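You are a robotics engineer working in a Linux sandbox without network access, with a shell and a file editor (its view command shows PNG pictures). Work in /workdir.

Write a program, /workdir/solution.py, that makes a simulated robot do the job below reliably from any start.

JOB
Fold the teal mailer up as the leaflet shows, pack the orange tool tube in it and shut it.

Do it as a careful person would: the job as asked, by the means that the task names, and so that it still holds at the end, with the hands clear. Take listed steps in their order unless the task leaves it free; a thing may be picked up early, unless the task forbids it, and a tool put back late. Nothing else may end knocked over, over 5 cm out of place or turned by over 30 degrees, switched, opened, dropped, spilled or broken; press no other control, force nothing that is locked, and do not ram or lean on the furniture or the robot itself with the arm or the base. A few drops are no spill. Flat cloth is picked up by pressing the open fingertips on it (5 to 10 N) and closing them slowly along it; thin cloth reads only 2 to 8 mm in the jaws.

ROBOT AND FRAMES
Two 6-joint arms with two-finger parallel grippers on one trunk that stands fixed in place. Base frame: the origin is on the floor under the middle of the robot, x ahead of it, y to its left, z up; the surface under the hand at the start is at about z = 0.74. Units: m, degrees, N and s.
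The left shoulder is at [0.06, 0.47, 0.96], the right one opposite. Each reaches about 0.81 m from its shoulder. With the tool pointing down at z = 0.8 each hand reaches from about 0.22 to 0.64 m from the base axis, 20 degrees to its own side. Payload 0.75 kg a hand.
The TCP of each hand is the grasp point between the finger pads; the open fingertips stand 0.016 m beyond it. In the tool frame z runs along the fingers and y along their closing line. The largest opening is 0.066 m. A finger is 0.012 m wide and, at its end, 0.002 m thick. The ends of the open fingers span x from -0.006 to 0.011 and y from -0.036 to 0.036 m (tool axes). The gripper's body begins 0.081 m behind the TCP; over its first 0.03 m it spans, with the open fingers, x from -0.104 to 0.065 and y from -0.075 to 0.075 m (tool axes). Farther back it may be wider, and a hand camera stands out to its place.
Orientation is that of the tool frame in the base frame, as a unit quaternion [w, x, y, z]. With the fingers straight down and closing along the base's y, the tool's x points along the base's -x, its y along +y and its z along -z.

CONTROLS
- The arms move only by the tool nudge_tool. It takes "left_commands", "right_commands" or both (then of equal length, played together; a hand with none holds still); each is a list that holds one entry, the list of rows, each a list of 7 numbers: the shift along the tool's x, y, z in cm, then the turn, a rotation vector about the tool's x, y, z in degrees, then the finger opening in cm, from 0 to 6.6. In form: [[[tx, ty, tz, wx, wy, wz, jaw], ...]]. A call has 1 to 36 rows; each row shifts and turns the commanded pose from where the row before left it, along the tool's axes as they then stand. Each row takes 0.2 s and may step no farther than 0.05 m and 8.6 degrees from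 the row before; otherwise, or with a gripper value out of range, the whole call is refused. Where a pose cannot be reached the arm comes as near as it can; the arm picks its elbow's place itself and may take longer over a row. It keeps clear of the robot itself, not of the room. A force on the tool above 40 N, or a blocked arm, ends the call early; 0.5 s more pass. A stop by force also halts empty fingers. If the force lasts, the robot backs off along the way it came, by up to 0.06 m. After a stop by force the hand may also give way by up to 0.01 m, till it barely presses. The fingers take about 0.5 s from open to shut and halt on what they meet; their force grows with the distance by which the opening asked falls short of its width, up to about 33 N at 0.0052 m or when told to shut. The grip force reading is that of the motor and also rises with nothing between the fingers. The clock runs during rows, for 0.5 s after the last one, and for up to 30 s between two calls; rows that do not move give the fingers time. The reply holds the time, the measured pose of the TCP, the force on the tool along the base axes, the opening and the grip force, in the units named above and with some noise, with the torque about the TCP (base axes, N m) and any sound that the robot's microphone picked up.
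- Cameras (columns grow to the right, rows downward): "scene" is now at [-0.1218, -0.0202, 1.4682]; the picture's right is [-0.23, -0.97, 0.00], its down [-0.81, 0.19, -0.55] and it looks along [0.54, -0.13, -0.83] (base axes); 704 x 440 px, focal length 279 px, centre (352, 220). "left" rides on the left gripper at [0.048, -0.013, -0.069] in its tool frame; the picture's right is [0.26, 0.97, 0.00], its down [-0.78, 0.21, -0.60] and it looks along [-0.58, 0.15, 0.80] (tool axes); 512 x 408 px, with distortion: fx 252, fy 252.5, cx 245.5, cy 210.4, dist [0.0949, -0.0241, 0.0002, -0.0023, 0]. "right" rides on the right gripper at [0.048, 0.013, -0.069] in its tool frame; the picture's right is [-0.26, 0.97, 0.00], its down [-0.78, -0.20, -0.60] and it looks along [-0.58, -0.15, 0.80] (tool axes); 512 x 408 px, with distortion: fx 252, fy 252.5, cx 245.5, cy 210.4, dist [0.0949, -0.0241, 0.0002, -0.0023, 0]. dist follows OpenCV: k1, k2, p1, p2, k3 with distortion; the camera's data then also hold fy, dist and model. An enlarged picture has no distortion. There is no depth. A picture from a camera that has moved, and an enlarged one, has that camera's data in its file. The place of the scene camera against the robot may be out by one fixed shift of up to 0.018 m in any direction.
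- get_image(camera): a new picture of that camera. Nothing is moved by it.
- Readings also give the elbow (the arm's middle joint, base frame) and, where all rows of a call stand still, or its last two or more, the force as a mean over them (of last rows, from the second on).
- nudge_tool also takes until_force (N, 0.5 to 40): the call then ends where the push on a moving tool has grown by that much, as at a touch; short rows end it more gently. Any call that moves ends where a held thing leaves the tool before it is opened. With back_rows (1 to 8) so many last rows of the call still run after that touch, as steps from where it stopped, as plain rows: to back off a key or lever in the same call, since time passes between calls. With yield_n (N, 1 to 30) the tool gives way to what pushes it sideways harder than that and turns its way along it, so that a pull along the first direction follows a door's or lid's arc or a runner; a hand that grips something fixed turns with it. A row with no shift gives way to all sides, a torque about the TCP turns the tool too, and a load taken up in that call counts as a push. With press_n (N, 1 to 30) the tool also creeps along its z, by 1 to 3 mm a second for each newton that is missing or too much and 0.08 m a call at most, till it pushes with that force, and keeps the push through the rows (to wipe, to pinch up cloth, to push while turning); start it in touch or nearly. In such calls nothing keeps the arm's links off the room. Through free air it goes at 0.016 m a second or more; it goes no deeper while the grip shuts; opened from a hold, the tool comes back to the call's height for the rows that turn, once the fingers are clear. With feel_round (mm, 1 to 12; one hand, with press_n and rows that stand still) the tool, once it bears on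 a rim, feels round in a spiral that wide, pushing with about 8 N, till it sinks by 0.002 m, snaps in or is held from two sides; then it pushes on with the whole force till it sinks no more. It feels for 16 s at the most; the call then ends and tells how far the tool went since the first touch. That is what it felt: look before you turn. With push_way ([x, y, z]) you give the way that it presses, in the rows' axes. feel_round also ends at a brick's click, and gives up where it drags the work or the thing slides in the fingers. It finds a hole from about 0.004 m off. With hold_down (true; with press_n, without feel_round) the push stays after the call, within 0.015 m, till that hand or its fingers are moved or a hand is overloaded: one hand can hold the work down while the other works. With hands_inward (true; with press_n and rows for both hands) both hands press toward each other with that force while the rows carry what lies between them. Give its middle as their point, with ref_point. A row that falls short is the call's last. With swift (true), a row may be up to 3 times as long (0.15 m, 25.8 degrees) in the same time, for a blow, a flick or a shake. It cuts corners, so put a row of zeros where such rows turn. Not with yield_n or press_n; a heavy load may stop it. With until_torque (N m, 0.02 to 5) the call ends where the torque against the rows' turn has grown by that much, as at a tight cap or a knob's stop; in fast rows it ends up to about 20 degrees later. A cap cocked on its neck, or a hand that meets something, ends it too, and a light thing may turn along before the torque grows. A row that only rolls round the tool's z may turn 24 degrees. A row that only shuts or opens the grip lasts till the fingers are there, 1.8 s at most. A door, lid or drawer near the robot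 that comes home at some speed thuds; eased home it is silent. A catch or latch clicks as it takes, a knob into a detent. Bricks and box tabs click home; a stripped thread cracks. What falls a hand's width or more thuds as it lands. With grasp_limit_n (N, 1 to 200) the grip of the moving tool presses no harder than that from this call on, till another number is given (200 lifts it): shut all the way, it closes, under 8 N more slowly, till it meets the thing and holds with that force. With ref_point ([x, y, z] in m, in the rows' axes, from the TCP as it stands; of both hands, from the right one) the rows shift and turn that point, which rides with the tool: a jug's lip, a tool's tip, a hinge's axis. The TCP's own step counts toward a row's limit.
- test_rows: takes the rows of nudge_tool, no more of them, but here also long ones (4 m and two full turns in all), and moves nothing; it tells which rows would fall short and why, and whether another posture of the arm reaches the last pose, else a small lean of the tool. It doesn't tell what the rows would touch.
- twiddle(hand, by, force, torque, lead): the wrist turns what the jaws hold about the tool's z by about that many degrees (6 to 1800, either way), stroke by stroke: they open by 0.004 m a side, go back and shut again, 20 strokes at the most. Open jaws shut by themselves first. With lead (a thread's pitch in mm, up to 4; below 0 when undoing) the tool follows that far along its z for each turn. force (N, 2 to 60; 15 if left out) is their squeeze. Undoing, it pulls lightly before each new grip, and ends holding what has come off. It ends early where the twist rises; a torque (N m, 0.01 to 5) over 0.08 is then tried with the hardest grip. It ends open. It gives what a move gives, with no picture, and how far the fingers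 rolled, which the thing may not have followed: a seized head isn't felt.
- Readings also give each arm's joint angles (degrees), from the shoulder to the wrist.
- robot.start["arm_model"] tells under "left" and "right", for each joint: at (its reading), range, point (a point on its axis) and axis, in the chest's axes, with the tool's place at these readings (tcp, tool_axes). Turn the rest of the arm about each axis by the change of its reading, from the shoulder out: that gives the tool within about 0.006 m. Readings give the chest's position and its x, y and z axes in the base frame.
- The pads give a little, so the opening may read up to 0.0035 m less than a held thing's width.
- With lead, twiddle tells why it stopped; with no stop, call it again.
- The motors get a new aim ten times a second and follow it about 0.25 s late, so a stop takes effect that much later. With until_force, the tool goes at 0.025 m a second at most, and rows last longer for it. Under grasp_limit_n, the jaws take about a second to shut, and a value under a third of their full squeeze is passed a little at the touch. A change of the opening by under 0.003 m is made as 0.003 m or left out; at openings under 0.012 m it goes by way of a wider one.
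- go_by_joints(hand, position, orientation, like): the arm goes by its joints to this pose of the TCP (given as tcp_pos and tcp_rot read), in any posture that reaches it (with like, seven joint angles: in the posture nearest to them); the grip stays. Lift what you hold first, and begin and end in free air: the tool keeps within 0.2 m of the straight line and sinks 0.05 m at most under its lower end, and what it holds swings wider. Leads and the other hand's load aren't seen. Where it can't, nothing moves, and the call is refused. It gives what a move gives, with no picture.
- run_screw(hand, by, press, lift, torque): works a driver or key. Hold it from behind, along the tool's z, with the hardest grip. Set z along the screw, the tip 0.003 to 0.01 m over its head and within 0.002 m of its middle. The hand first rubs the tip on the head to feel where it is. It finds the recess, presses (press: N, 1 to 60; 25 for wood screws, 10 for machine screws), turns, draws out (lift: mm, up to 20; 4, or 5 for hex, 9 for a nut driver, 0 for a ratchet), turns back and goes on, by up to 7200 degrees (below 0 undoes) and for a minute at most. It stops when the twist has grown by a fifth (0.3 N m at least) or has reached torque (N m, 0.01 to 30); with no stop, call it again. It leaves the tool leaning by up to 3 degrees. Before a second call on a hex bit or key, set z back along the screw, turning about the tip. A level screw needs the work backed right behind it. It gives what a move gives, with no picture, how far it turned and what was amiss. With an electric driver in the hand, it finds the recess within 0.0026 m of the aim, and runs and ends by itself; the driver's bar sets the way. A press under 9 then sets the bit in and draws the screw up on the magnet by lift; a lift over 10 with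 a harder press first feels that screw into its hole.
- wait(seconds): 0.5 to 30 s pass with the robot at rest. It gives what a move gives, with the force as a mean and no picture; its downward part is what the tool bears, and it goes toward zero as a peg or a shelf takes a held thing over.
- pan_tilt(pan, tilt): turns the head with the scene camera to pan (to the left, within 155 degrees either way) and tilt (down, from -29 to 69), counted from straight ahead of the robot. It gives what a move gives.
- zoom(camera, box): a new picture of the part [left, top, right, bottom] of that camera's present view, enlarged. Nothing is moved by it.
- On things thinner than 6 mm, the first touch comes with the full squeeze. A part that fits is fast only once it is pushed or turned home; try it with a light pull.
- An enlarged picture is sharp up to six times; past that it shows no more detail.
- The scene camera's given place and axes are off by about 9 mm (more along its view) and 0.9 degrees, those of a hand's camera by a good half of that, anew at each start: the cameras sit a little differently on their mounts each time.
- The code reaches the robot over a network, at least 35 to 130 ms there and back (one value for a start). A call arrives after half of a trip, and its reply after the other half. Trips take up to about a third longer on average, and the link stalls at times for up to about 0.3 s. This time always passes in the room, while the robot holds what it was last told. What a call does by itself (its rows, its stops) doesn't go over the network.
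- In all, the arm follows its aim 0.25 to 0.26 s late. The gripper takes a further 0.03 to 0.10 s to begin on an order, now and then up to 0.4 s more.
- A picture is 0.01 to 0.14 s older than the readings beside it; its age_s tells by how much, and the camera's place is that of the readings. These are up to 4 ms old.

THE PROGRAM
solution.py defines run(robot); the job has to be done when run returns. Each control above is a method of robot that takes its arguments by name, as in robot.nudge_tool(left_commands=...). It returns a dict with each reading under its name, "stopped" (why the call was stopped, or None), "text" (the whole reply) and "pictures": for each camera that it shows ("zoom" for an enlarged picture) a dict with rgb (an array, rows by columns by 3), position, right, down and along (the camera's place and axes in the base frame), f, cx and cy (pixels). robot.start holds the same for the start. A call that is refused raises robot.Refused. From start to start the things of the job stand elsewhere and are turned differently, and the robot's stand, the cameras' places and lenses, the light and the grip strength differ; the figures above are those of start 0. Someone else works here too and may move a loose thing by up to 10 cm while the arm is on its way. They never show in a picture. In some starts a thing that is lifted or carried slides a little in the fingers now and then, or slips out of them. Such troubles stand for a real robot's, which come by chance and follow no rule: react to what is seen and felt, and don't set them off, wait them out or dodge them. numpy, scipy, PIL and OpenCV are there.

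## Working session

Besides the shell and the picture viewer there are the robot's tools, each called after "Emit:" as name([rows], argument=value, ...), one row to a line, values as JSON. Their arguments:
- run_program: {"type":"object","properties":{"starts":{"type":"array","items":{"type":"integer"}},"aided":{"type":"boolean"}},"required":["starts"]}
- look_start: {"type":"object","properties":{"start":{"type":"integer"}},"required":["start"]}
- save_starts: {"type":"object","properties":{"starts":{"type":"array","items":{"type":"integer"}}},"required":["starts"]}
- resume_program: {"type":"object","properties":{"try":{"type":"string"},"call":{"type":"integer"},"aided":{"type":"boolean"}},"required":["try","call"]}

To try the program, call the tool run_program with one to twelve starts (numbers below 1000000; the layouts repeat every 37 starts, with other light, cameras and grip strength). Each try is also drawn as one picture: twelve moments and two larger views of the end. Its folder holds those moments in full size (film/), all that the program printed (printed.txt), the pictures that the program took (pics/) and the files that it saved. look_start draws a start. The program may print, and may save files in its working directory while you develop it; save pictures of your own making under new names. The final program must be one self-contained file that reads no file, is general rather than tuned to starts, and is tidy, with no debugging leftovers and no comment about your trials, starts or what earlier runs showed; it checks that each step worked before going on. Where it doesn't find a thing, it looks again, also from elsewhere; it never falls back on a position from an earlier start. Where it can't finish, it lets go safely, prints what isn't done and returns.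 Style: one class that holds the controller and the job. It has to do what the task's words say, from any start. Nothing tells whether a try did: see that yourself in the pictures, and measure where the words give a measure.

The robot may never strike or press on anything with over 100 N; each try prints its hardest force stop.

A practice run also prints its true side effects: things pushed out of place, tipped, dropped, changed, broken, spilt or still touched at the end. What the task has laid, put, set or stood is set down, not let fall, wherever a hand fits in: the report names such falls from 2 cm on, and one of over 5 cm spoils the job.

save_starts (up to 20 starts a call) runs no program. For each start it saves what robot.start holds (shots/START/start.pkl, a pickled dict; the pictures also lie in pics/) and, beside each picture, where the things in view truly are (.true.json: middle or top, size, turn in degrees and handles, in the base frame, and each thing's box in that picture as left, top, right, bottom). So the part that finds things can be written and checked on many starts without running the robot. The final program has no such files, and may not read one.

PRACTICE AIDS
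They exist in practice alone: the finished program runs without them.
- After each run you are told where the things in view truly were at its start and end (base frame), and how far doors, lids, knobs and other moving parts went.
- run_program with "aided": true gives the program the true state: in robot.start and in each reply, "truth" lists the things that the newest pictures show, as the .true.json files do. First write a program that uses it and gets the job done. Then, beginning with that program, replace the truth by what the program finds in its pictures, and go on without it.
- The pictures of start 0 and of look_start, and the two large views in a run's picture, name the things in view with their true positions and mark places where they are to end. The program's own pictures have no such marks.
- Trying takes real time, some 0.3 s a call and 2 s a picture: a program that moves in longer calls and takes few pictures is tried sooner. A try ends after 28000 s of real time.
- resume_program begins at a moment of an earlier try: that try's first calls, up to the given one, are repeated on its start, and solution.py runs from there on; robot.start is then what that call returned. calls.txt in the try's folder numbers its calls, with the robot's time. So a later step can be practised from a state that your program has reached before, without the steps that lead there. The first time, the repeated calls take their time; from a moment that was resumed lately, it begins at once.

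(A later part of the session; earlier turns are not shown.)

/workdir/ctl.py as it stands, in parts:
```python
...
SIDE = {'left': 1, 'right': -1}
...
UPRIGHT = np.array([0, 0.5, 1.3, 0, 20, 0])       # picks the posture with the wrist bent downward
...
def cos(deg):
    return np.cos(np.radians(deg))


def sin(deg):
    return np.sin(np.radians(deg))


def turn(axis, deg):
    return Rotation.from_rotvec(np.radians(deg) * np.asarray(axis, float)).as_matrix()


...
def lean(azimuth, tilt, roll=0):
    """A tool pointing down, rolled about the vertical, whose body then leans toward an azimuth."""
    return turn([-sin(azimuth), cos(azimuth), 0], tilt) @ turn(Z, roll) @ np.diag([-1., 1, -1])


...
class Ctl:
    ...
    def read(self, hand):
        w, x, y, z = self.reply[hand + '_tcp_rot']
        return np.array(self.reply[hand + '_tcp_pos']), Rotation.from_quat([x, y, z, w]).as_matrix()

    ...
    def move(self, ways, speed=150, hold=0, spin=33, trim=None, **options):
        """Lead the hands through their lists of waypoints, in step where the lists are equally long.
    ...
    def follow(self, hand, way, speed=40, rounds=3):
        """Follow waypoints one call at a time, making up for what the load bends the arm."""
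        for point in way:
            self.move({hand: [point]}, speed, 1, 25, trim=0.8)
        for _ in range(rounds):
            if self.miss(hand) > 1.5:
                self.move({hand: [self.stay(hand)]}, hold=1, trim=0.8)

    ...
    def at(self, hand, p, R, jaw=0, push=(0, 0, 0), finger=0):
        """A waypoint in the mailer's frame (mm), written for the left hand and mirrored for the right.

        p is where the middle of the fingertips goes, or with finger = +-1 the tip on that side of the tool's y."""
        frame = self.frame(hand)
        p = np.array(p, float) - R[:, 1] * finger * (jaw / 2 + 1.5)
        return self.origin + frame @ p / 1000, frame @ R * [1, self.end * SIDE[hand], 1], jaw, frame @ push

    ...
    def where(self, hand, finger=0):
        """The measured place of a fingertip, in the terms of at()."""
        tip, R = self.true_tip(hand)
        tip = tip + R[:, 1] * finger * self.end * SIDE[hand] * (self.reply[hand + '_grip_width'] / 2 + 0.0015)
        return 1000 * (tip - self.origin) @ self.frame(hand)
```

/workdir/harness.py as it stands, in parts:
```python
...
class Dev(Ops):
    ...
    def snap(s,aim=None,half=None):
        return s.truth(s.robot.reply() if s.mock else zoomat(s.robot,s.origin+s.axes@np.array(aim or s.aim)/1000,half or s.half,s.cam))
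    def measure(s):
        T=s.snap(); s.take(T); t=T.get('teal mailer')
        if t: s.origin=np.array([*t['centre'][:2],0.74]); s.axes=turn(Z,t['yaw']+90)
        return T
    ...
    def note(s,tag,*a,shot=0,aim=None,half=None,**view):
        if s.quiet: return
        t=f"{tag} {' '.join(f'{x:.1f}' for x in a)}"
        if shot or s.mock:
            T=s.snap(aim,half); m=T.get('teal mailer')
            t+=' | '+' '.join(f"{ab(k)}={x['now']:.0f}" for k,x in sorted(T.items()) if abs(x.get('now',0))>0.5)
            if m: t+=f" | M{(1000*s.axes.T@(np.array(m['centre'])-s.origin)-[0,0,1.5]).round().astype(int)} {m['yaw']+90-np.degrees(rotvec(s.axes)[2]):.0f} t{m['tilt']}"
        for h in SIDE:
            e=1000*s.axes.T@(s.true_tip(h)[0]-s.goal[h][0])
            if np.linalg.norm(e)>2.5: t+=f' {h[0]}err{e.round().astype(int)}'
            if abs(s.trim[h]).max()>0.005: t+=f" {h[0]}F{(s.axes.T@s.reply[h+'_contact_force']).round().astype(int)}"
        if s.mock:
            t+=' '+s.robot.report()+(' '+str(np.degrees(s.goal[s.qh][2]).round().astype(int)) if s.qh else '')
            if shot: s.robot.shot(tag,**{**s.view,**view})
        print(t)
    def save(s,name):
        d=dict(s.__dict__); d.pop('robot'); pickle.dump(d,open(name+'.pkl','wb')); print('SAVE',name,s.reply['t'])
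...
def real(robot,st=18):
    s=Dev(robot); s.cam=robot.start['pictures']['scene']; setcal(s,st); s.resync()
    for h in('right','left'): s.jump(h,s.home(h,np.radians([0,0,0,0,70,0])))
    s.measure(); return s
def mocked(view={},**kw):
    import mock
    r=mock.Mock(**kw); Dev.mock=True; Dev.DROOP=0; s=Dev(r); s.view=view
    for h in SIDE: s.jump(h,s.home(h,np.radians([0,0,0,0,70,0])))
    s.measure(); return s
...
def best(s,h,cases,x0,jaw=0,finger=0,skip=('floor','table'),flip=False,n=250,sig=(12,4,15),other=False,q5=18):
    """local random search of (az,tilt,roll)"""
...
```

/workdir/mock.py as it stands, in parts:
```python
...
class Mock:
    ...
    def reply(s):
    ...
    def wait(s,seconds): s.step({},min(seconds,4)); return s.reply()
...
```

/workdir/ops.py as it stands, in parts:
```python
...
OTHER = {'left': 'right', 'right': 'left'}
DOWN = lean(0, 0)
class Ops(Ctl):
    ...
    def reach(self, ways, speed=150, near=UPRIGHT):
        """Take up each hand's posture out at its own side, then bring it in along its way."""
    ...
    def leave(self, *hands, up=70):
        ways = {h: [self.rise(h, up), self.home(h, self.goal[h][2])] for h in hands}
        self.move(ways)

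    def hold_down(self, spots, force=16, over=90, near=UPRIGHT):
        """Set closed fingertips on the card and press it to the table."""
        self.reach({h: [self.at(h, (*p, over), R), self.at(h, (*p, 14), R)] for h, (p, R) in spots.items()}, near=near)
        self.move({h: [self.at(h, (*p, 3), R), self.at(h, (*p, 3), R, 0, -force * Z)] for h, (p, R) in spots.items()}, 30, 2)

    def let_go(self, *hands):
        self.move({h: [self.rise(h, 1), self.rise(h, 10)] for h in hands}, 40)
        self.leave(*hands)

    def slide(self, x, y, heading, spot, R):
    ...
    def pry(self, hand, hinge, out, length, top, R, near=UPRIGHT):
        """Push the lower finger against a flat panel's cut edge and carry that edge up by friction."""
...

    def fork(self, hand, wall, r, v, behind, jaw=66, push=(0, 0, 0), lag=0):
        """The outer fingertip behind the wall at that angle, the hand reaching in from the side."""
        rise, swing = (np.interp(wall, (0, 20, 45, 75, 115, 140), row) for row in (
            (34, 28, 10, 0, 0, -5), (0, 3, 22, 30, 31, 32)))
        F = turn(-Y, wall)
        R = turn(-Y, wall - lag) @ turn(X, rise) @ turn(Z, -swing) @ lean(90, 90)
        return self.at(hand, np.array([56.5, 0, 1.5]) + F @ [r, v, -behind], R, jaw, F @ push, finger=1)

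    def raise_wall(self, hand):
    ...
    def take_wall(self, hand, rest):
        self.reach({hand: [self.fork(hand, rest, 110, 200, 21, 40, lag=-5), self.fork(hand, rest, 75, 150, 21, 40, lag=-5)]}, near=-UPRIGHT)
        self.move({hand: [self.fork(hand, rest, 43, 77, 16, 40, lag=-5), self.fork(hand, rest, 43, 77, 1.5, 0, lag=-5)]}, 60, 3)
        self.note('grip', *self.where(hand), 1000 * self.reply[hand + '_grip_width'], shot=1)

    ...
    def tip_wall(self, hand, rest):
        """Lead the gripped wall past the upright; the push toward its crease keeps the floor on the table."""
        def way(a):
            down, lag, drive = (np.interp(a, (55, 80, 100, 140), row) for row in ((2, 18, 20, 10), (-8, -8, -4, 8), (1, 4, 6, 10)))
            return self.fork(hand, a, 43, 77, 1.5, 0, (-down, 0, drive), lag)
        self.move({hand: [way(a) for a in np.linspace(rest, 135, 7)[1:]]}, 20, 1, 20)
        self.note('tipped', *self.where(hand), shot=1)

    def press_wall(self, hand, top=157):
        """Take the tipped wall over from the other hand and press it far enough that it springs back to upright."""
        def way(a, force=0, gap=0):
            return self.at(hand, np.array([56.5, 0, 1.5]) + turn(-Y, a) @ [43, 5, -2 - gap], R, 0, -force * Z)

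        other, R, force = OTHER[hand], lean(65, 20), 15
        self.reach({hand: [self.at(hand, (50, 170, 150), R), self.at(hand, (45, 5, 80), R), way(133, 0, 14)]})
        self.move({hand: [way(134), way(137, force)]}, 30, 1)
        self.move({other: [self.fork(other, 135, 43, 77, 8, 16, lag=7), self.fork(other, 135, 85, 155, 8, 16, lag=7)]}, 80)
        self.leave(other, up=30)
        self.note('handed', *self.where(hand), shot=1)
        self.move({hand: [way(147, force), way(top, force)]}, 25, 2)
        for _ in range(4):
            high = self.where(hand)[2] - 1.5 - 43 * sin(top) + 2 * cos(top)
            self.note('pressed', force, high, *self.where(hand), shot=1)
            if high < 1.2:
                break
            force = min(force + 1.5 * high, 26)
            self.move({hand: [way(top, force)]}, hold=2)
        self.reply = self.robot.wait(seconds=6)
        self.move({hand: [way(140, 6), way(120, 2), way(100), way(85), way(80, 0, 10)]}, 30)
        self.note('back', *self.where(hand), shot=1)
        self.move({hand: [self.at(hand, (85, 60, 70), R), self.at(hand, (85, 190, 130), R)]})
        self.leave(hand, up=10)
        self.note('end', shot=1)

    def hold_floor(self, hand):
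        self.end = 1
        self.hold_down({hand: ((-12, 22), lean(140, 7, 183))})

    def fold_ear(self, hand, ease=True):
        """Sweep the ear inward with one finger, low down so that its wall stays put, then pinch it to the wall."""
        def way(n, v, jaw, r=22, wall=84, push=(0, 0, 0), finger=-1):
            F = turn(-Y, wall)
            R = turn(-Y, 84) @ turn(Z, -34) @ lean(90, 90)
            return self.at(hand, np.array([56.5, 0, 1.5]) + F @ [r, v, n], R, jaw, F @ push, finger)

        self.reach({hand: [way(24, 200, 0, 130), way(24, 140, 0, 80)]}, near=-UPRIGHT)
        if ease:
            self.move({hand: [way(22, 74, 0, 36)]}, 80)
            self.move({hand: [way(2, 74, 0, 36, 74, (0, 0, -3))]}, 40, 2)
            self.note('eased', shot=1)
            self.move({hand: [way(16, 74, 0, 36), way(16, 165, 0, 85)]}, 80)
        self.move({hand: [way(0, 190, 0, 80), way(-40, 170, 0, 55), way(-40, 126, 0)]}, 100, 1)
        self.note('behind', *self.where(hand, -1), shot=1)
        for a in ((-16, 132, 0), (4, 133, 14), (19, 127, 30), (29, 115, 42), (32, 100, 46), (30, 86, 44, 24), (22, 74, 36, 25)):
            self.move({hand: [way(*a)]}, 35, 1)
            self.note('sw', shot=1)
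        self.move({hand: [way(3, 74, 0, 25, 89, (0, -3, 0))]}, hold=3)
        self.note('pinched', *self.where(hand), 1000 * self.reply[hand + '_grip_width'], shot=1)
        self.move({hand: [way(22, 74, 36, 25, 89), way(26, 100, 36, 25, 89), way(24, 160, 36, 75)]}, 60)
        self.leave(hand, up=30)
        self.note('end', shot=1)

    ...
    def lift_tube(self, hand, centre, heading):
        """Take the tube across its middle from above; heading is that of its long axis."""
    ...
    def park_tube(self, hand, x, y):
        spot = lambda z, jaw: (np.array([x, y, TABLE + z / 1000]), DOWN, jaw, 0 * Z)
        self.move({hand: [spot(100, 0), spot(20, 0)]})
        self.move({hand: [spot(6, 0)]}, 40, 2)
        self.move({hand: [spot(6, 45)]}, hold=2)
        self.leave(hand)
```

```bash
cd /workdir && sed -i 's/R = turn(-Y, 84) @ turn(Z, -34) @ lean(90, 90)/R = turn(-Y, 85) @ turn(Z, -32) @ lean(90, 90)/; s/def way(n, v, jaw, r=22, wall=84/def way(n, v, jaw, r=24, wall=84/; s/(30, 86, 44, 24), (22, 74, 36, 25)/(30, 86, 44, 25), (22, 75, 36, 26)/; s/way(3, 74, 0, 25, 89/way(3, 75, 0, 26, 89/' ops.py && cat > m1.py <<'E'
from harness import *
import sys
s=mocked(dict(az=262,el=15,half=0.24,at=(0.40,0.0,0.85)),x=0.345,y=0,yaw=0,tube=(.3,.6,0),ang={'back wall':86,'back ear':-19}); s.robot.m.geom('leaflet').pos[0]=0.595
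r=s.robot
try:
    s.slide(0.42,0,0,(0,125),lean(90,20,90)); s.measure(); s.end=-1
    s.raise_wall('left'); s.measure(); s.take_wall('left',47); s.tip_wall('left',47); s.press_wall('right',152); s.end=1
    s.measure(); s.slide(0.385,0,0,(0,125),lean(90,20,90)); s.measure()
    s.hold_floor('right'); s.measure(); s.fold_ear('left'); s.end=-1; s.fold_ear('left')
except Trouble as e: print(e)
E
python m1.py | cut -c1-260; cat runs/039_start18/calls.txt | tail -3
```

```text
slid -6.6 123.3 4.6 -6.5 123.4 4.6 | bw=86 lbe=-19 lwt=1 rbe=-19 rwt=1 | M[-8  0  0] 0 t0 lerr[-7 -2  2] rerr[-7  2  2] T[-13   0  32] [L f1|L outer 15] [L f-1|L outer 14] [R f1|R outer 12] [R f-1|R outer 13]
slid -2.0 122.7 4.6 -2.0 122.7 4.6 | bw=86 lbe=-19 lwt=1 rbe=-19 rwt=1 | M[-5  0  0] 0 t0 lerr[-2 -2  2] lF[-18  11  26] rerr[-2  2  2] rF[-18 -11  26] T[-23   0  48] [L f1|L outer 12] [L f-1|L outer 12] [R f1|R outer 12] [R f-1|R outer 12]
pry 0.1 1.5 | bw=86 lbe=-19 low=1 rbe=-19 | M[0 0 0] 0 t0 lerr[-1  2  1] T[-2  3 26] [L f1|L outer 6] [L f-1|L outer 6] [R f1|R outer 6] [R f-1|R outer 6] [L f-1|table 49] [L f-1|L front ear 7] NEAR [R cam|lid 4] [L rail|R d405 21]
ear  | bw=86 lbe=-19 lfe=19 rbe=-19 | M[0 0 0] 0 t0 T[-1 -1 26] [L f-1|L front ear 9] NEAR [L rail|R d405 11] [R cam|lid 4] [L f1|R d405 20]
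under 94.6 92.3 0.2 | bw=86 fw=2 lbe=-19 lfe=30 rbe=-19 | M[0 0 0] 0 t0 lerr[ 0  3 -3] T[-1  0 25] [L f-1|L front ear 4] [L f-1|table 12] NEAR [R cam|lid 4]
up 90.4 93.1 19.9 | bw=86 fw=32 lbe=-19 lfe=19 rbe=-19 | M[1 0 0] 0 t0 lerr[-4  4 -6] T[-1  4 22] [front|L f-1 4] [L f-1|L front ear 4] NEAR [R cam|lid 4] [L rail|table 6]
in 99.0 77.8 2.3 | bw=86 fw=16 lbe=-19 lfe=29 low=1 rbe=-19 row=1 | M[1 0 0] 0 t0 lerr[ 0  2 -4] T[ 1  1 23] [front|L f-1 2] [L f-1|L front ear 3] NEAR [R cam|lid 4] [L f1|R d405 29]
arc 63.4 74.8 42.0 | bw=86 fw=84 lbe=-19 lfe=19 low=1 rbe=-19 | M[1 0 0] 0 t0 lerr[-1 -2 -1] lF[-10   2   2] T[-7  0 25] [front|L f-1 8] NEAR [L f1|R d405 28] [R cam|lid 4] [L f1|R rail 13]
end  | bw=86 fw=46 lbe=-19 lfe=19 rbe=-19 | M[2 0 0] -0 t0 lerr[ 4  0 -3] T[0 0 0] [front|L f-1 7] NEAR [L f1|R rail 14] [R cam|lid 4]
grip 82.7 77.0 33.6 2.7 | bw=86 fw=50 lbe=-19 lfe=11 rbe=-19 | M[-8 -8  0] -6 t0 lerr[3 0 1] rerr[-3 -1  3] T[1 0 5] [front|L f1 30] [front|L f-1 20] [L f1|L front ear 1] [L f-1|L front ear 10]
tipped 25.5 81.1 30.7 | bw=81 fw=130 lbe=-19 llw=-2 l=-4 rbe=-19 | M[10  6  0] 2 t0 lerr[ 0  4 -1] rerr[-3 -1  3] T[-1  5 19] [front|L f1 37] [front|L f-1 34] [L f1|L front ear 1] [L f-1|L front ear 6] [L front ear|L outer 17] NEAR [L d405|L wing -0] [L rail|L
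handed 34.2 4.2 22.0 | bw=86 fw=132 lbe=-19 rbe=-19 | M[10  6  0] 2 t0 rerr[ -8   1 -10] T[-6 -3 17] [front|L f1 22] [front|L f-1 35] [L front ear|L outer 1] [L d405|L wing 1] [front|R f-1 15] [L f1|L front ear 8] [front|R f1 4] [floor|L front ear 1] [floor|R 
pressed 15.0 -4.5 31.0 2.4 18.9 | bw=86 fw=138 lbe=-19 rbe=-19 rfe=-4 | M[12  6  0] 2 t0 lerr[0 1 4] rerr[-12   3  -5] T[-10  -5  21] [front|R f1 4] [front|R f-1 18] [L front ear|L outer 8] [floor|L front ear 10] [floor|R front ear 10] [R front ear|R outer 3]
back 75.4 4.1 44.8 | bw=86 fw=77 lbe=-19 lfe=19 rbe=-16 | M[68 18  0] 2 t0 lerr[-1  1  8] rerr[0 1 3] T[0 0 0] [floor|L front ear 4] [floor|R front ear 4] [front|R f1 7] [front|R f-1 17] [L front ear|L outer 4] [R front ear|R outer 1]
end  | bw=86 fw=77 lbe=-19 lfe=19 rbe=-16 | M[67 18  0] 2 t0 lerr[-1  1  8] T[0 0 0] 
slid 3.8 127.6 4.8 3.3 126.7 4.8 | bw=86 fw=77 lbe=-19 lfe=19 rbe=-19 | M[11  2  0] 0 t0 lerr[4 3 2] rerr[ 3 -2  2] T[3 1 6] [L f1|L outer 9] [L f-1|L outer 9] [R f1|R outer 9] [R f-1|R outer 9]
slid 1.1 127.0 4.8 1.1 126.8 4.8 | bw=86 fw=77 lbe=-19 lfe=19 rbe=-19 | M[9 1 0] 0 t0 lerr[1 2 2] lF[5 0 3] rerr[ 1 -2  2] T[4 1 8] [L f1|L outer 2] [L f-1|L outer 2] [R f1|R outer 3] [R f-1|R outer 2]
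eased  | bw=71 fw=77 lbe=-17 lfe=19 llw=-8 l=-5 rbe=-18 | M[2 0 0] -1 t0 lerr[-2  1 -3] T[-7  2 31] [L f1|L wing 11] [back|L f1 6] [L back ear|L f1 4]
behind 99.4 126.1 18.0 | bw=86 fw=77 lbe=-19 lfe=19 low=1 rbe=-19 row=1 | M[2 0 0] -1 t0 lerr[-1  0 -3] T[ 0 -1 26] [L f1|L wing 1]
sw  | bw=88 fw=77 lbe=-10 lfe=19 low=1 rbe=-19 row=1 | M[2 0 0] -1 t0 lerr[2 0 3] T[ 1  0 25] [L back ear|L f-1 1]
sw  | bw=88 fw=77 lbe=11 lfe=19 low=1 rbe=-19 row=1 | M[2 0 0] -1 t0 lerr[2 0 3] T[ 1 -1 25] [L back ear|L f-1 2]
sw  | bw=88 fw=77 lbe=30 lfe=19 low=1 rbe=-19 row=1 | M[2 0 0] -1 t0 lerr[2 1 3] T[ 1  0 24] [L back ear|L f-1 1]
sw  | bw=85 fw=77 lbe=53 lfe=19 low=1 rbe=-19 row=1 | M[2 0 0] -1 t0 lerr[4 2 4] T[ 1  1 24] [L back ear|L f-1 3]
sw  | bw=90 fw=77 lbe=76 lfe=19 low=1 rbe=-19 row=1 | M[2 0 0] -1 t0 lerr[ 1  2 -3] T[-1  2 28] [L back ear|L f-1 3]
sw  | bw=88 fw=77 lbe=101 lfe=19 low=1 rbe=-19 row=1 | M[2 0 0] -1 t0 lerr[ 0  2 -4] T[-2  2 28] [L back ear|L f-1 4]
sw  | bw=85 fw=77 lbe=124 lfe=19 low=1 rbe=-19 row=1 | M[2 0 0] -1 t0 lerr[-1  3 -4] T[-1  3 26] [L back ear|L f-1 5] NEAR [L d405|L wing 5]
pinched 58.9 77.8 23.3 2.8 | bw=85 fw=77 lbe=179 lfe=19 low=1 rbe=-19 row=1 | M[1 1 0] 0 t0 lerr[ 3  3 -4] T[ 3  3 27] [back|L f1 17] [L back ear|L f-1 20] [back|L f-1 5] NEAR [L d405|L wing 4]
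end  | bw=86 fw=77 lbe=90 lfe=19 low=1 rbe=-19 row=1 | M[1 1 0] 0 t0 T[ 0  0 25] [L back ear|L f-1 5] NEAR [L d405|L wing 2]
eased  | bw=86 fw=61 lbe=90 lfe=-9 low=1 rbe=-19 row=1 | M[0 1 0] 0 t0 T[ 3  0 25] [L f-1|L front ear 3]
behind 100.1 126.1 20.0 | bw=86 fw=77 lbe=90 lfe=19 low=1 rbe=-19 row=1 | M[0 1 0] 0 t0 T[ 0  0 25] [L f-1|L front ear 2]
sw  | bw=86 fw=77 lbe=90 lfe=19 low=1 rbe=-19 row=1 | M[0 1 0] 0 t0 lerr[ 0  1 -3] T[-1  0 25] 
sw  | bw=86 fw=77 lbe=90 lfe=19 low=1 rbe=-19 row=1 | M[0 1 0] 0 t0 lerr[-1  1 -3] T[-1  0 25] 
sw  | bw=86 fw=78 lbe=90 lfe=35 low=1 rbe=-19 row=1 | M[0 1 0] 0 t0 lerr[-1  1 -3] T[ 0  1 25] [L f1|L front ear 1]
sw  | bw=86 fw=79 lbe=90 lfe=57 low=1 rbe=-19 row=1 | M[0 1 0] 0 t0 lerr[ 1  2 -3] T[-1  1 26] [L f1|L front ear 2]
sw  | bw=86 fw=78 lbe=90 lfe=79 low=1 rbe=-19 row=1 | M[0 1 0] 0 t0 lerr[ 4  2 -2] T[ 1  2 26] [L f1|L front ear 2]
sw  | bw=86 fw=76 lbe=90 lfe=100 low=1 rbe=-19 row=1 | M[0 1 0] 0 t0 lerr[ 4  3 -2] T[ 0  2 26] [L f1|L front ear 3]
sw  | bw=86 fw=74 lbe=90 lfe=118 low=1 rbe=-19 row=1 | M[0 1 0] 0 t0 lerr[ 5  3 -3] T[ 0  3 26] [L f1|L front ear 4]
pinched 58.6 76.0 23.6 2.6 | bw=86 fw=85 lbe=90 lfe=179 low=2 rbe=-19 row=1 | M[0 0 0] 0 t0 lerr[-3  1 -4] T[-4  4 27] [front|L f-1 26] [L f1|L front ear 23] [front|L f1 7] [L f-1|L front ear 6]
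end  | bw=86 fw=77 lbe=90 lfe=89 low=1 rbe=-19 row=1 | M[0 0 0] 0 t0 T[ 0  0 25] [front|L f-1 1] [L f1|L front ear 4]
77 154.2 s nudge_tool
78 156.2 s nudge_tool
79 156.3 s zoom
```

```bash
cd /workdir && cat > m2.py <<'E'
from harness import *
for x0 in(0.36,0.385):
  s=mocked(x=x0,y=0,yaw=0,tube=(.3,.6,0),ang={'back wall':90}); s.robot.m.geom('leaflet').pos[0]=0.595
  for top in(120,130):
    A=[{'back wall':a} for a in(top,)]
    for p in((-45,-20,3),(-95,-30,3),(-45,20,3)):
        print(x0,top,p)
        for x0_,fl in(((110,20,150),False),((110,40,90),False),((110,40,-90),False)):
            best(s,'right',[(p,a) for a in A],x0_,flip=fl,n=200,skip=('floor','table','front wall'))
E
time python m2.py
```

```text
0.36 120 (-45, -20, 3)
   -2 [164  11 206] rail|lid [ 66  50  71 -11  53 -82]
   13 [138  43  52] rail|lid [ 69  41 104  76 -19  39]
   0 [167  27 -57] d405|tuck flap [ 71  47  80 -35  43  38]
0.36 120 (-95, -30, 3)
   28 [140   7 178] cam|lid [  70   48   75   -4   52 -110]
   3 [84 40 53] rail|lid [ 58  41 102  83  23  36]
   11 [  85   36 -149] wrist|tuck flap [  61   40  100 -113  -21   32]
0.36 120 (-45, 20, 3)
   -2 [164  11 206] rail|lid [ 64  44  84 -11  46 -82]
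   14 [142  42  51] wrist|deck [ 68  38 111  71 -21  42]
   10 [225  42 -51] rail|deck [ 74  68  45 -36  91  30]
0.36 130 (-45, -20, 3)
   -19 [112  -9 188] rail|left lid wing [  63   64   42   -1   83 -109]
   0 [143  49  82] rail|deck [ 72  43 105  68 -28  79]
   2 [206  43 -37] wrist|deck [ 77  66  48 -42  81  53]
0.36 130 (-95, -30, 3)
   8 [152   6 193] cam|tuck flap [ 70  49  72  -5  55 -95]
   8 [175   5 185] cam|tuck flap [  70   50   69   -5   59 -102]
   -14 [148  12 -59] rail|deck [ 71  47  77 -10  47  18]
0.36 130 (-45, 20, 3)
   -15 [125  23 150] d405|deck [  62   37  101   -8   19 -141]
   3 [152  43  35] rail|tuck flap [ 71  39 108  88 -28  10]
   0 [ 139   50 -105] rail|deck [ 70  40 115  49 -29 -89]
0.385 120 (-45, -20, 3)
   22 [155  42 300] d405|tuck flap [ 71  45  92 -72  30  72]
   18 [154  40  53] rail|lid [ 70  44  94 111 -28   2]
   19 [170  39 -65] rail|lid [ 73  49  82 -55  43  47]
0.385 120 (-95, -30, 3)
   28 [105   7 186] wrist|tuck flap [  65   49   72    1   52 -110]
   17 [ 85  28 124] rail|lid [ 59  42  92  37  27 153]
   17 [113   1 -88] rail|deck [ 65  54  61   0  64 -23]
0.385 120 (-45, 20, 3)
   19 [210  41 302] rail|table [ 73  60  60 -41  75  32]
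   22 [145  34  63] rail|deck [ 64  38 103 115 -17   6]
   18 [218  44  70] rail|tuck flap [ 73  64  53 -41  84 156]
0.385 130 (-45, -20, 3)
   -19 [112  -9 188] rail|left lid wing [  61   69   32   -1   88 -111]
   8 [177  46  90] rail|lid [  75   52   81  -62   51 -151]
   -13 [164  19  -1] wrist|tuck flap [ 65  49  74 -20  46  77]
0.385 130 (-95, -30, 3)
   8 [133  10 187] cam|tuck flap [  67   48   75   -5   48 -103]
   9 [119  16 193] cam|lid [ 66  44  83  -2  37 -99]
   10 [ 128   14 -162] cam|lid [ 67  45  80  -6  41 -91]
0.385 130 (-45, 20, 3)
   5 [153  46 115] rail|lid [  69   41  107 -100   30  -84]
   13 [175  43  84] rail|deck [  73   45   94  -66   44 -152]
   12 [175  44 -87] rail|table [ 74  47  91 -66  45  37]
real	0m4.405s
user	0m4.430s
sys	0m0.075s
```

```bash
cd /workdir && cp ops.py ops_v1.py && python - <<'E'
t=open('ops.py').read()
a=t.index('    def fork'); b=t.index('    def hold_floor')
t=t[:a]+'''    def fork(self, hand, wall, r, v, behind, jaw=66, push=(0, 0, 0)):
        """The outer fingertip behind the wall at that angle, the hand reaching in from the side."""
        rise, swing, lag = (np.interp(wall, (0, 20, 45, 65, 85, 115, 130, 152), row) for row in (
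            (34, 28, 10, 2, 0, 0, -6, -24), (0, 3, 22, 28, 30, 31, 28, 20), (0, 5, 3, 0, -4, 0, 6, 16)))
        F = turn(-Y, wall)
        R = turn(-Y, wall - lag) @ turn(X, rise) @ turn(Z, -swing) @ lean(90, 90)
        return self.at(hand, np.array([56.5, 0, 1.5]) + F @ [r, v, -behind], R, jaw, F @ push, finger=1)

    def raise_wall(self, hand):
        holder = OTHER[hand]
        self.hold_down({holder: ((-12, 10), lean(0, 0, -168)) if self.end > 0 else ((12, 22), lean(40, 4, -3))})
        self.pry(hand, (78, 90.5), 90, 53.5, 36, lean(90, 15))
        self.note('ear', shot=1)
        way = lambda a, v, behind=2, r=42, jaw=66, push=(0, 0, 0): self.fork(hand, a, r, v, behind, jaw, push)
        self.leave(hand, up=30)
        self.reach({hand: [way(0, 200, -60, 38), way(0, 165, -14, 38)]}, near=-UPRIGHT)
        self.move({hand: [way(0, 145, -5, 38), way(0, 120, -2, 38), way(0, 89, -1, 38)]}, 50, 1)
        self.note('under', *self.where(hand, 1), shot=1)
        self.move({hand: [way(a, 88, r=38) for a in (10, 20, 30, 42)]}, 25, 3)
        self.note('up', *self.where(hand, 1), shot=1)
        self.move({hand: [way(20, 92), way(9, 96), way(9, 76)]}, 30, 1)
        self.note('in', *self.where(hand, 1), shot=1)
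        self.move({hand: [way(a, 76, 2, 43, jaw, (0, 0, a / 14)) for a, jaw in ((25, 66), (40, 50), (55, 28), (65, 14))]}, 20, 1, 20)
        self.note('arc', *self.where(hand, 1), shot=1)
        self.move({hand: [way(65, 76, 3, 43, 0, (0, 0, 4))]}, hold=3)
        self.note('grip', *self.where(hand), 1000 * self.reply[hand + '_grip_width'], shot=1)

    def tip_wall(self, hand, top=152):
        """Lead the gripped wall far past the upright; the push toward its crease keeps the floor on the table."""
        def way(a, jaw=0, share=1):
            down, drive = (np.interp(a, (65, 85, 100, 125, 140), row) for row in ((2, 18, 20, 12, 8), (4, 6, 7, 9, 12)))
            return self.fork(hand, a, 43, 76, 3 if jaw == 0 else 2, jaw, (-down * share, 0, drive * share))

        self.move({hand: [way(75), way(86)]}, 20, 1, 20)
        self.note('upright', *self.where(hand), shot=1)
        self.let_go(OTHER[hand])
        self.note('alone', *self.where(hand), shot=1)
        self.move({hand: [way(100), way(115), way(128)]}, 20, 1, 20)
        self.note('tipped', *self.where(hand), shot=1)
        self.move({hand: [way(130, 14), way(140, 16), way(top, 18)]}, 20, 1, 20)
        force = 14
        for _ in range(4):
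            high = self.where(hand, 1)[2] - 1.5 - 43 * sin(top) + 2 * cos(top)
            self.note('pressed', force, high, *self.where(hand, 1), shot=1)
            if high < 1.2:
                break
            force = min(force + 1.2 * high, 26)
            self.move({hand: [(*way(top, 18)[:3], -force * Z)]}, hold=4)
        self.reply = self.robot.wait(seconds=5)
        self.note('held', *self.where(hand, 1), shot=1)
        self.move({hand: [way(140, 16), way(130, 14), way(126, 0, 0.7), way(110, 0, 0.5), way(84, 0, 0.1)]}, 25, 1, 20)
        self.note('back', *self.where(hand), shot=1)
        self.move({hand: [self.fork(hand, 84, 43, 76, 10, 18), self.fork(hand, 84, 50, 100, 16, 30), self.fork(hand, 84, 90, 170, 18, 36)]}, 80)
        self.leave(hand, up=30)
        self.note('end', shot=1)

'''+t[b:]
open('ops.py','w').write(t)
E
cat > m1.py <<'E'
from harness import *
import sys
x0=float(sys.argv[1])
s=mocked(dict(az=262,el=15,half=0.24,at=(0.36,0.0,0.85)),x=x0,y=0,yaw=0,tube=(.3,.6,0)); s.robot.m.geom('leaflet').pos[0]=x0+0.31; s.qh='left'
r=s.robot
try:
    s.raise_wall('left'); s.tip_wall('left')
    s.measure(); s.slide(0.42,0,0,(0,125),lean(90,20,90)); s.measure(); s.end=-1
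    s.raise_wall('left'); s.tip_wall('left')
except Trouble as e: print(e)
E
python m1.py 0.29| cut -c1-360
```

```text
pry 0.1 1.5 |  | M[0 0 0] -0 t0 lerr[-1  2  1] T[-1  3 31] [L f1|table 29] [L back ear|L f1 8] [-44  36  99 -18  36 -30]
ear  | lbe=19 | M[0 0 0] -0 t0 T[-1 -2 27] [L back ear|L f1 9] [-43  31 102 -18  38 -29]
under 94.1 93.6 0.2 | bw=1 lbe=31 l=-1 | M[0 0 0] -0 t0 lerr[ 0  4 -3] T[-1  0 24] [L back ear|L f1 5] [L f1|table 13] [ -34   41  108   81  -44 -128]
up 90.4 93.4 19.1 | bw=32 lbe=20 l=-1 | M[0 0 0] -0 t0 lerr[ 5  5 -6] T[ 2  0 24] [L back ear|L f1 5] [back|L f1 2] NEAR [L rail|table 7] [-30  42 111  81 -61 -83]
in 98.7 78.7 1.3 | bw=15 lbe=29 l=-2 | M[0 0 0] -0 t0 lerr[ 1  2 -5] T[ 0  1 24] [back|L f1 1] [L back ear|L f1 3] [ -35   41  109   74  -45 -118]
arc 70.2 79.3 32.1 | bw=63 lbe=19 l=-1 | M[-3  2  0] 2 t0 lerr[-6  3 -7] rerr[-4  2  0] T[ 2  1 19] [back|L f1 7] [L back ear|L f1 1] NEAR [L rail|table 7] [-31  42 108  86 -58 -62]
grip 67.9 80.1 32.9 2.9 | bw=60 lbe=7 low=1 l=-1 | M[-4  3  0] 2 t0 lerr[-8  4 -7] rerr[-4  3  0] T[-3  8 30] [back|L f1 29] [back|L f-1 31] [L back ear|L f-1 1] [-31  43 106  87 -58 -62]
upright 50.3 78.7 36.5 | bw=89 fw=1 lbe=2 low=1 | M[-4  2  0] 2 t0 lerr[-11   3  -8] rerr[-4  3  0] T[ 1  2 39] [back|L f1 31] [back|L f-1 29] [L back ear|L f-1 1] [-36  36 117  72 -48 -29]
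alone 43.5 78.9 33.8 | bw=86 lbe=11 | M[-21   9   0] -4 t0 lerr[-18   3 -10] T[1 0 9] [back|L f1 31] [back|L f-1 29] [L back ear|L f-1 1] [L back ear|L f1 2] NEAR [R cam|lid 0] [R cam|tuck flap 0] [R rail|tuck flap 0] [L rail|L wing 8] [L d405|L wing 7] [-36  36 117  72 -48 -29]
tipped 27.8 79.6 29.8 | bw=116 lbe=6 low=-2 lwt=1 l=1 | M[-21   9   1] -4 t0 lerr[-3  3 -7] rerr[1 0 6] T[ 1 -1 13] [back|L f1 33] [back|L f-1 31] [L f1|L wing 3] [L back ear|L f1 6] [L back ear|L f-1 2] [L back ear|L outer 14] NEAR [L d405|L wing 5] [L rail|L wing 7] [-44  36 129  40 -52  27]
pressed 14.0 -4.6 22.0 78.0 18.8 | bw=103 lbe=1 liw=1 lwt=-1 | M[-48  14   0] -7 t0 lerr[ 1  2 -4] rerr[1 0 8] T[-3  2 30] [back|L f1 33] [back|L f-1 27] [L back ear|L outer 10] [L back ear|L f-1 2] [L f1|L wing 1] [L back ear|L f1 7] [L inner|L rail 19] NEAR [L d405|L wing 6] [L cam|L inner 4] [L rail|L inner -0] [L cam|table 3] [L rail|table 2] [-40  38 12
held 26.8 79.1 19.0 | bw=98 lbe=-1 liw=1 lwt=-1 | M[-49  15   0] -8 t0 lerr[ 6  3 -4] rerr[1 0 8] T[-1  4 33] [L back ear|L f1 6] [L back ear|L f-1 1] [L inner|L rail 25] [-40  38 125  61 -50  33]
back 58.8 77.2 38.8 | bw=67 fw=4 lbe=-3 liw=2 llw=-6 low=2 lwt=3 l=-6 row=-1 | M[16 -8 17] 10 t11 lerr[-4  1 -5] rerr[1 0 8] T[0 0 1] [back|L f-1 30] [L back ear|L f1 8] [L back ear|L f-1 13] [L inner|L rail 17] [L back ear|L outer 2] [back|L f1 28] [L cam|L inner 8] [L d405|L wing 1] NEAR [L rail|table 2] [L rail|L inner -0] [L cam|table 0] [L cam|L inner -
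end  | bw=61 lbe=19 l=-1 | M[17 -2  0] 9 t0 rerr[1 0 8] T[0 0 0]  NEAR [L cam|L inner 2] [-15  -5 112  88 -55 -35]
slid -7.9 121.7 4.6 -6.2 122.7 4.6 | bw=61 lbe=19 lwt=1 l=-1 rwt=1 | M[-11   0   0] 1 t0 lerr[-8 -3  2] rerr[-6  2  2] T[-18   0  42] [L f1|L outer 18] [L f-1|L outer 16] [R f1|R outer 13] [R f-1|R outer 14] NEAR [L rail|deck 4] [ -37   39   96  -28   36 -105]
slid -2.5 121.4 4.7 -2.0 122.0 4.6 | bw=61 lbe=19 lwt=1 l=-1 rwt=1 | M[-7  0  0] 1 t0 lerr[-2 -4  2] lF[-18   9  25] rerr[-2  3  2] rF[-16  -9  24] T[-23  -1  46] [L f1|L outer 12] [L f-1|L outer 11] [R f1|R outer 13] [R f-1|R outer 14] [ -37   39   96  -28   36 -105]
slid -0.3 121.3 4.7 -0.2 121.7 4.7 | bw=61 lbe=19 lwt=1 l=-1 rwt=1 | M[-6  0  0] 1 t0 lerr[ 0 -4  2] lF[-15   5  24] rerr[0 3 2] rF[-14  -6  24] T[-20   1  40] [L f1|L outer 12] [L f-1|L outer 11] [R f1|R outer 12] [R f-1|R outer 12] [ -37   39   96  -28   36 -105]
pry 0.1 1.7 | bw=61 lbe=19 low=1 l=-1 | M[0 0 0] 0 t0 lerr[-1  3  1] T[-1  3 26] [L f1|L outer 11] [L f-1|L outer 11] [R f1|R outer 12] [R f-1|R outer 11] [L f-1|table 29] [L f-1|L front ear 5] NEAR [L rail|R rail 20] [L f1|R rail 25] [-48  32 107 -19  31 147]
ear  | bw=61 lbe=19 lfe=19 l=-1 row=1 | M[0 0 0] 0 t0 T[-1 -1 26] [L f-1|L front ear 7] NEAR [L rail|R rail 21] [L f1|R rail 19] [-47  27 110 -18  34 147]
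under 94.6 92.5 0.1 | bw=61 fw=2 lbe=19 lfe=30 low=1 l=-1 | M[0 0 0] 0 t0 lerr[ 0  3 -3] T[-1  1 25] [L f-1|L front ear 1] [L f-1|table 13] [front|L f-1 2] [-41  35 122  64 -43  66]
up 90.6 93.3 19.7 | bw=61 fw=32 lbe=19 lfe=20 l=-1 | M[1 0 0] 0 t0 lerr[-4  5 -6] T[-1  4 22] [front|L f-1 5] [L f-1|L front ear 4] NEAR [L rail|table 6] [-37  38 125  50 -57  41]
in 99.0 77.8 2.2 | bw=61 fw=17 lbe=19 lfe=28 low=1 l=-1 row=1 | M[1 0 0] 0 t0 lerr[ 0  2 -4] T[ 0  0 25] [front|L f-1 2] [L f-1|L front ear 3] [-41  37 120  66 -46  58]
arc 76.5 77.1 37.7 | bw=61 fw=64 lbe=19 lfe=19 l=-1 row=1 | M[1 0 0] 0 t0 T[-4  1 19] [front|L f-1 6] [L f-1|L front ear 1] NEAR [L f1|R rail 24] [-40  36 125  47 -50  13]
grip 71.6 77.7 39.0 2.3 | bw=61 fw=63 lbe=19 lfe=6 low=1 l=-1 row=1 | M[ 3 -1  0] -1 t0 lerr[ 4  2 -1] T[-2  1 24] [front|L f1 30] [front|L f-1 30] [L f1|L front ear 1] [-41  37 126  45 -51  15]
upright 54.0 78.0 42.0 | bw=61 fw=88 lbe=19 lfe=4 low=2 l=-1 row=1 | M[3 0 0] -1 t0 lerr[ 7  2 -2] T[-1 -1 42] [front|L f1 30] [front|L f-1 32] [L f1|L front ear 1] [-36  36 117  71 -48 -29]
alone 53.5 79.5 36.7 | bw=61 fw=87 lbe=19 lfe=7 l=-1 | M[7 3 0] 2 t0 lerr[ 8  4 -8] T[ 0 -2 13] [front|L f1 32] [front|L f-1 32] [L f1|L front ear 1] [-36  36 117  71 -48 -29]
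tipped 33.1 80.7 28.8 | bw=61 fw=124 lbe=19 lfe=1 l=-1 | M[8 4 0] 2 t0 lerr[-2  5 -8] rerr[-3 -1  1] T[-1  1 10] [front|L f1 31] [front|L f-1 34] [L f1|L front ear 2] [L f-1|L front ear 7] [L front ear|L outer 12] NEAR [L rail|L back ear 7] [-29  46 101  91 -59 -74]
pressed 14.0 -0.1 30.6 74.4 23.4 | bw=61 fw=135 lbe=19 lfe=-4 l=-1 rfe=-1 | M[13  2  0] 3 t0 lerr[-10  -2   0] rerr[-3 -1  2] T[-4  3 17] [front|L f1 21] [front|L f-1 31] [L f1|L front ear 1] [L front ear|L outer 5] [L inner|L rail 4] [floor|L front ear 4] [floor|R front ear 4] [R front ear|R outer 2] NEAR [L rail|L back ear 4] [L rail|L inner -0] [L rail|ta
held 37.5 72.1 23.4 | bw=61 fw=121 lbe=19 lfe=-2 l=-1 | M[15  2  0] 4 t0 lerr[-17  -4   0] rerr[-3 -1  3] T[-7  1 14] [front|L f-1 14] [L f1|L front ear 1] [L inner|L rail 1] [-31  44 107  77 -48 -83]
back 61.7 77.1 43.9 | bw=61 fw=73 lbe=19 lfe=7 low=-1 l=-1 row=2 | M[-2 -3 15] 3 t13 rerr[-3 -1  3] T[0 0 1] [front|L f-1 30] [L f1|L front ear 8] [L inner|L rail 23] [L f-1|L front ear 14] [L front ear|L outer 5] [front|L f1 30] NEAR [L rail|table 2] [L rail|L inner -0] [L cam|L inner 1] [-36  36 118  69 -47 -25]
end  | bw=61 fw=73 lbe=19 lfe=19 l=-1 | M[-2 -1  0] 1 t0 rerr[-3 -1  3] T[0 0 0]  [-15  -5 112  83 -53 -28]
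```

```bash
cd /workdir && python - <<'E'
t=open('ops.py').read(); o=open('ops_v1.py').read()
a=t.index('    def fork'); b=t.index('    def hold_floor')
t=t[:a]+o[o.index('    def fork'):o.index('    def raise_wall')]+'''    def raise_wall(self, hand):
        holder = OTHER[hand]
        self.hold_down({holder: ((-16, 10), lean(0, 0, -168)) if self.end > 0 else ((14, 22), lean(40, 4, -3))})
        self.pry(hand, (78, 90.5), 90, 53.5, 36, lean(90, 15))
        self.note('ear', shot=1)
        way = lambda a, v, behind=2, r=42, jaw=66: self.fork(hand, a, r, v, behind, jaw, lag=min(a / 4, 5, 16 - a / 3))
        self.leave(hand, up=30)
        self.reach({hand: [way(0, 200, -60, 38), way(0, 165, -14, 38)]}, near=-UPRIGHT)
        self.move({hand: [way(0, 145, -5, 38), way(0, 120, -2, 38), way(0, 89, -1, 38)]}, 50, 1)
        self.note('under', *self.where(hand, 1), shot=1)
        self.move({hand: [way(a, 88, r=38) for a in (10, 20, 30, 42)]}, 25, 3)
        self.note('up', *self.where(hand, 1), shot=1)
        self.move({hand: [way(20, 92), way(9, 96), way(9, 76)]}, 30, 1)
        self.note('in', *self.where(hand, 1), shot=1)
        self.follow(hand, [way(25, 76), way(40, 76, jaw=55), way(55, 76, 2, 43, 32), way(62, 76, 2, 43, 12)], rounds=2)
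        self.note('arc', *self.where(hand, 1), shot=1)
        self.move({hand: [way(62, 76, 3, 43, 0)]}, hold=3, trim=0)
        self.note('grip', *self.where(hand), 1000 * self.reply[hand + '_grip_width'], shot=1)

    def tip_wall(self, hand):
        """Lead the gripped wall past the upright; the push toward its crease keeps the floor on the table."""
        def way(a):
            down, lag, drive = (np.interp(a, (55, 80, 100, 140), row) for row in ((2, 18, 20, 10), (-5, -8, -4, 8), (1, 4, 6, 10)))
            return self.fork(hand, a, 43, 77, 1.5, 0, (-down, 0, drive), lag)

        holder = OTHER[hand]
        self.move({hand: [way(70), way(82)]}, 20, 1, 20)
        self.note('upright', *self.where(hand), shot=1)
        self.move({holder: [self.rise(holder, 1), self.rise(holder, 10)]}, 40)
        tip, R, _ = self.goal[holder]
        self.move({holder: [(tip + self.axes @ [-0.02, 0, 0.07], R, 0, 0 * Z), (tip + self.axes @ [-0.03, 0.18 * SIDE[holder], 0.1], R, 0, 0 * Z)]})
        self.leave(holder, up=10)
        self.note('alone', *self.where(hand), shot=1)
        self.move({hand: [way(a) for a in (95, 108, 122, 135)]}, 20, 1, 20)
        self.note('tipped', *self.where(hand), shot=1)

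'''+o[o.index('    def press_wall'):o.index('    def hold_floor')]+t[b:]
open('ops.py','w').write(t)
E
sed -i "s/s.tip_wall('left')/s.tip_wall('left'); s.press_wall('right',153)/" m1.py; python m1.py 0.29| cut -c1-300 | grep -v '^slid\|^in \|^up \|^under\|^pry'
```

```text
ear  | lbe=19 | M[0 0 0] -0 t0 T[-1 -2 27] [L back ear|L f1 5] [-43  31 102 -18  38 -29]
arc 80.9 75.8 42.9 | bw=64 fw=1 lbe=19 llw=1 l=1 | M[0 0 0] -0 t0 lerr[2 0 4] lF[ 2  3 -3] T[ 2  2 26] [L back ear|L f1 1] [back|L f1 6] [L f1|L wing 1] [L f1|lid 1] [-32  42 110  82 -56 -57]
grip 80.7 75.3 42.5 3.4 | bw=60 fw=1 lbe=15 llw=1 low=1 l=4 | M[0 0 0] 0 t0 lerr[ 3 -1  4] lF[-8 12 15] T[-1  6 35] [back|L f1 15] [back|L f-1 31] [L f1|lid 8] [L f1|L wing 5] [L back ear|L f1 3] [L back ear|L f-1 1] [-31  43 109  82 -56 -58]
upright 58.5 75.3 47.6 | bw=87 fw=1 lbe=8 low=2 l=-2 | M[0 0 0] -0 t0 lerr[-4 -2  4] T[ 2  3 43] [back|L f1 24] [back|L f-1 30] [L f1|lid 13] [L f1|L wing 6] [L back ear|L f-1 2] [-35  37 117  72 -48 -30]
alone 54.6 76.3 43.8 | bw=89 lbe=6 | M[-3  1  0] -0 t0 lerr[-8 -1  0] T[ 6 -2 13] [back|L f1 30] [back|L f-1 27] [L f1|lid 4] [L back ear|L f-1 2] [-35  37 117  72 -48 -30]
tipped 27.9 76.9 32.0 | bw=130 l=1 | M[-3  1  0] -0 t0 rerr[ 3  0 -2] T[ 2 -4 16] [back|L f1 33] [back|L f-1 28] [L back ear|L f-1 1] [L back ear|L outer 14] [L f-1|lid 1] [-48  36 132  27 -53  38]
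handed 33.7 8.6 25.1 | bw=137 l=1 rbe=-3 | M[-4  2  0] -0 t0 rerr[ 7 -4 -7] T[ 7  3 15] [back|L f1 38] [back|L f-1 14] [L f-1|lid 7] [L f-1|L wing 2] [L back ear|L outer 10] [L back ear|L f-1 5] [back|R f1 18] [R back ear|R outer 2] [floor|L back ear 12] [floor|R back ear 12] [back|R f-1 1] [deck|L 
pressed 15.0 -0.3 33.3 8.3 22.5 | bw=141 lbe=-2 l=1 rbe=-7 | M[-4  2  0] -1 t0 rerr[14 -3  0] T[ 7  0 22] [floor|L back ear 33] [floor|R back ear 32] [back|R f1 23] [L back ear|L outer 15] [R back ear|R outer 5] [back|R f-1 1] [-15  -5 112  34 -60  41]
back 75.3 6.2 38.1 | bw=77 lbe=19 l=2 | M[-79  13   0] -10 t0 lerr[ 5  0 -3] rerr[ 0 -1 -4] T[0 0 0] [floor|L back ear 15] [floor|R back ear 15] [back|R f1 19] [back|R f-1 1] [L back ear|L outer 12] [R back ear|R outer 3] [lid|R cam 2] NEAR [R cam|lid -0] [R cam|tuck flap 1] [-15  -5 112  34 -60  41
end  | bw=77 lbe=19 l=2 | M[-79  13   0] -10 t0 lerr[ 5  0 -4] T[0 0 0]  [-15  -5 112  34 -60  41]
ear  | bw=40 lbe=19 lfe=19 l=22 rlw=20 row=1 | M[0 0 0] 0 t0 T[-1 -2 26] [L f-1|L front ear 8] NEAR [L rail|R rail 19] [L f1|R rail 17] [-42  26 111 -22  38 168]
arc 76.8 75.1 42.2 | bw=40 fw=67 lbe=19 lfe=19 l=22 rlw=20 | M[1 0 0] 0 t0 lerr[ 2 -1  4] lF[-4  3 -1] T[-4  3 23] [front|L f-1 5] [L f-1|L front ear 1] NEAR [L f1|R rail 23] [-31  38 120  77 -57   3]
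grip 73.4 75.1 42.7 2.4 | bw=40 fw=64 lbe=19 lfe=11 low=1 l=22 rlw=20 | M[ 2 -1  0] -1 t0 lerr[ 5 -1  4] lF[1 1 2] T[ 2  0 24] [front|L f1 27] [front|L f-1 27] [L f1|L front ear 1] [L f-1|L front ear 1] [-31  38 122  76 -57   4]
upright 57.3 75.5 45.2 | bw=40 fw=84 lbe=19 lfe=6 low=2 l=22 rlw=20 row=1 | M[ 3 -1  0] -1 t0 lerr[ 5 -2  1] T[-3 -6 36] [front|L f1 29] [front|L f-1 30] [L f1|L front ear 1] [-30  38 113  92 -56 -34]
alone 56.4 78.2 38.2 | bw=40 fw=83 lbe=19 lfe=8 l=22 rlw=20 | M[5 2 0] 1 t0 lerr[ 6  1 -6] T[-1 -5 11] [front|L f1 30] [front|L f-1 30] [L f1|L front ear 1] [-30  38 113  92 -56 -34]
tipped 30.0 79.5 27.4 | bw=40 fw=131 lbe=19 l=22 rlw=20 | M[5 3 0] 0 t0 lerr[-4  2 -5] rerr[2 1 2] T[-2  3 18] [front|L f1 31] [front|L f-1 34] [L f1|L front ear 5] [L f-1|L front ear 2] [L front ear|L outer 14] NEAR [L rail|L back ear 1] [L rail|L inner 5] [-27  53  85 112 -74 -88]
handed 35.4 3.3 24.4 | bw=40 fw=134 lbe=19 l=22 rfe=-1 rlw=20 | M[5 3 0] 0 t0 rerr[-9  2 -8] T[-4  0 17] [front|L f1 15] [front|L f-1 20] [L front ear|L outer 4] [L f1|L front ear 10] [L back ear|L rail 2] [front|R f-1 15] [front|R f1 2] [R front ear|R outer 1] [L inner|L rail 1] [floor|L front ear 
pressed 15.0 -1.9 34.0 2.3 20.9 | bw=40 fw=141 lbe=19 lfe=-1 l=22 rfe=-6 rlw=20 | M[6 3 0] 0 t0 rerr[-15   3  -2] T[-9 -4 23] [floor|L front ear 20] [floor|R front ear 19] [front|R f1 3] [front|R f-1 19] [L front ear|L outer 12] [R front ear|R outer 4] [-15  -5 112 119 -82 -90]
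back 75.7 3.8 45.6 | bw=41 fw=78 lbe=19 lfe=19 llw=1 l=23 rlw=20 | M[66 -3  0] 4 t0 lerr[-3  1  2] rerr[0 1 4] T[0 0 0] [floor|L front ear 9] [floor|R front ear 9] [front|R f1 3] [front|R f-1 18] [L front ear|L outer 8] [R front ear|R outer 2] [-15  -5 112 119 -82 -90]
end  | bw=41 fw=78 lbe=19 lfe=19 llw=1 l=23 rlw=20 | M[66 -3  0] 4 t0 lerr[-3  1  2] T[0 0 0]  [-15  -5 112 119 -82 -90]
```

```bash
cd /workdir && cat > solution.py <<'E'
import sys; sys.path.insert(0,'/workdir')
from harness import *
def run(robot):
    import os; st=int(os.getcwd().split('start')[-1])
    s=real(robot,st); s.half=45; s.aim=(20,0,30); s.only=('arc','grip','alone','tipped','pressed','end')
    t=s.snap((150,100,0),70)['orange tool tube']
    s.lift_tube('left',t['centre'],t['yaw']); s.park_tube('left',0.48,0.31); s.measure()
    s.slide(np.clip(s.origin[0]-0.01,0.29,0.36),0,0,(0,115),DOWN); s.measure(); s.save('a')
    s.raise_wall('left'); s.tip_wall('left'); s.save('b'); s.press_wall('right',153); s.measure(); s.save('c')
    s.slide(0.42,0,0,(0,125),lean(90,20,90)); s.measure(); s.end=-1; s.save('d')
    s.raise_wall('left'); s.tip_wall('left'); s.save('e'); s.press_wall('right',153); s.end=1; s.measure(); s.save('f')
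    s.slide(0.385,0,0,(0,125),lean(90,20,90)); s.measure(); s.save('g')
E
python - <<'E'
t=open('/workdir/harness.py').read()
t=t.replace("        if s.quiet: return\n","        if s.quiet or getattr(s,'only',None) and tag not in s.only: return\n")
open('/workdir/harness.py','w').write(t)
E
```

```text
(no output)
```

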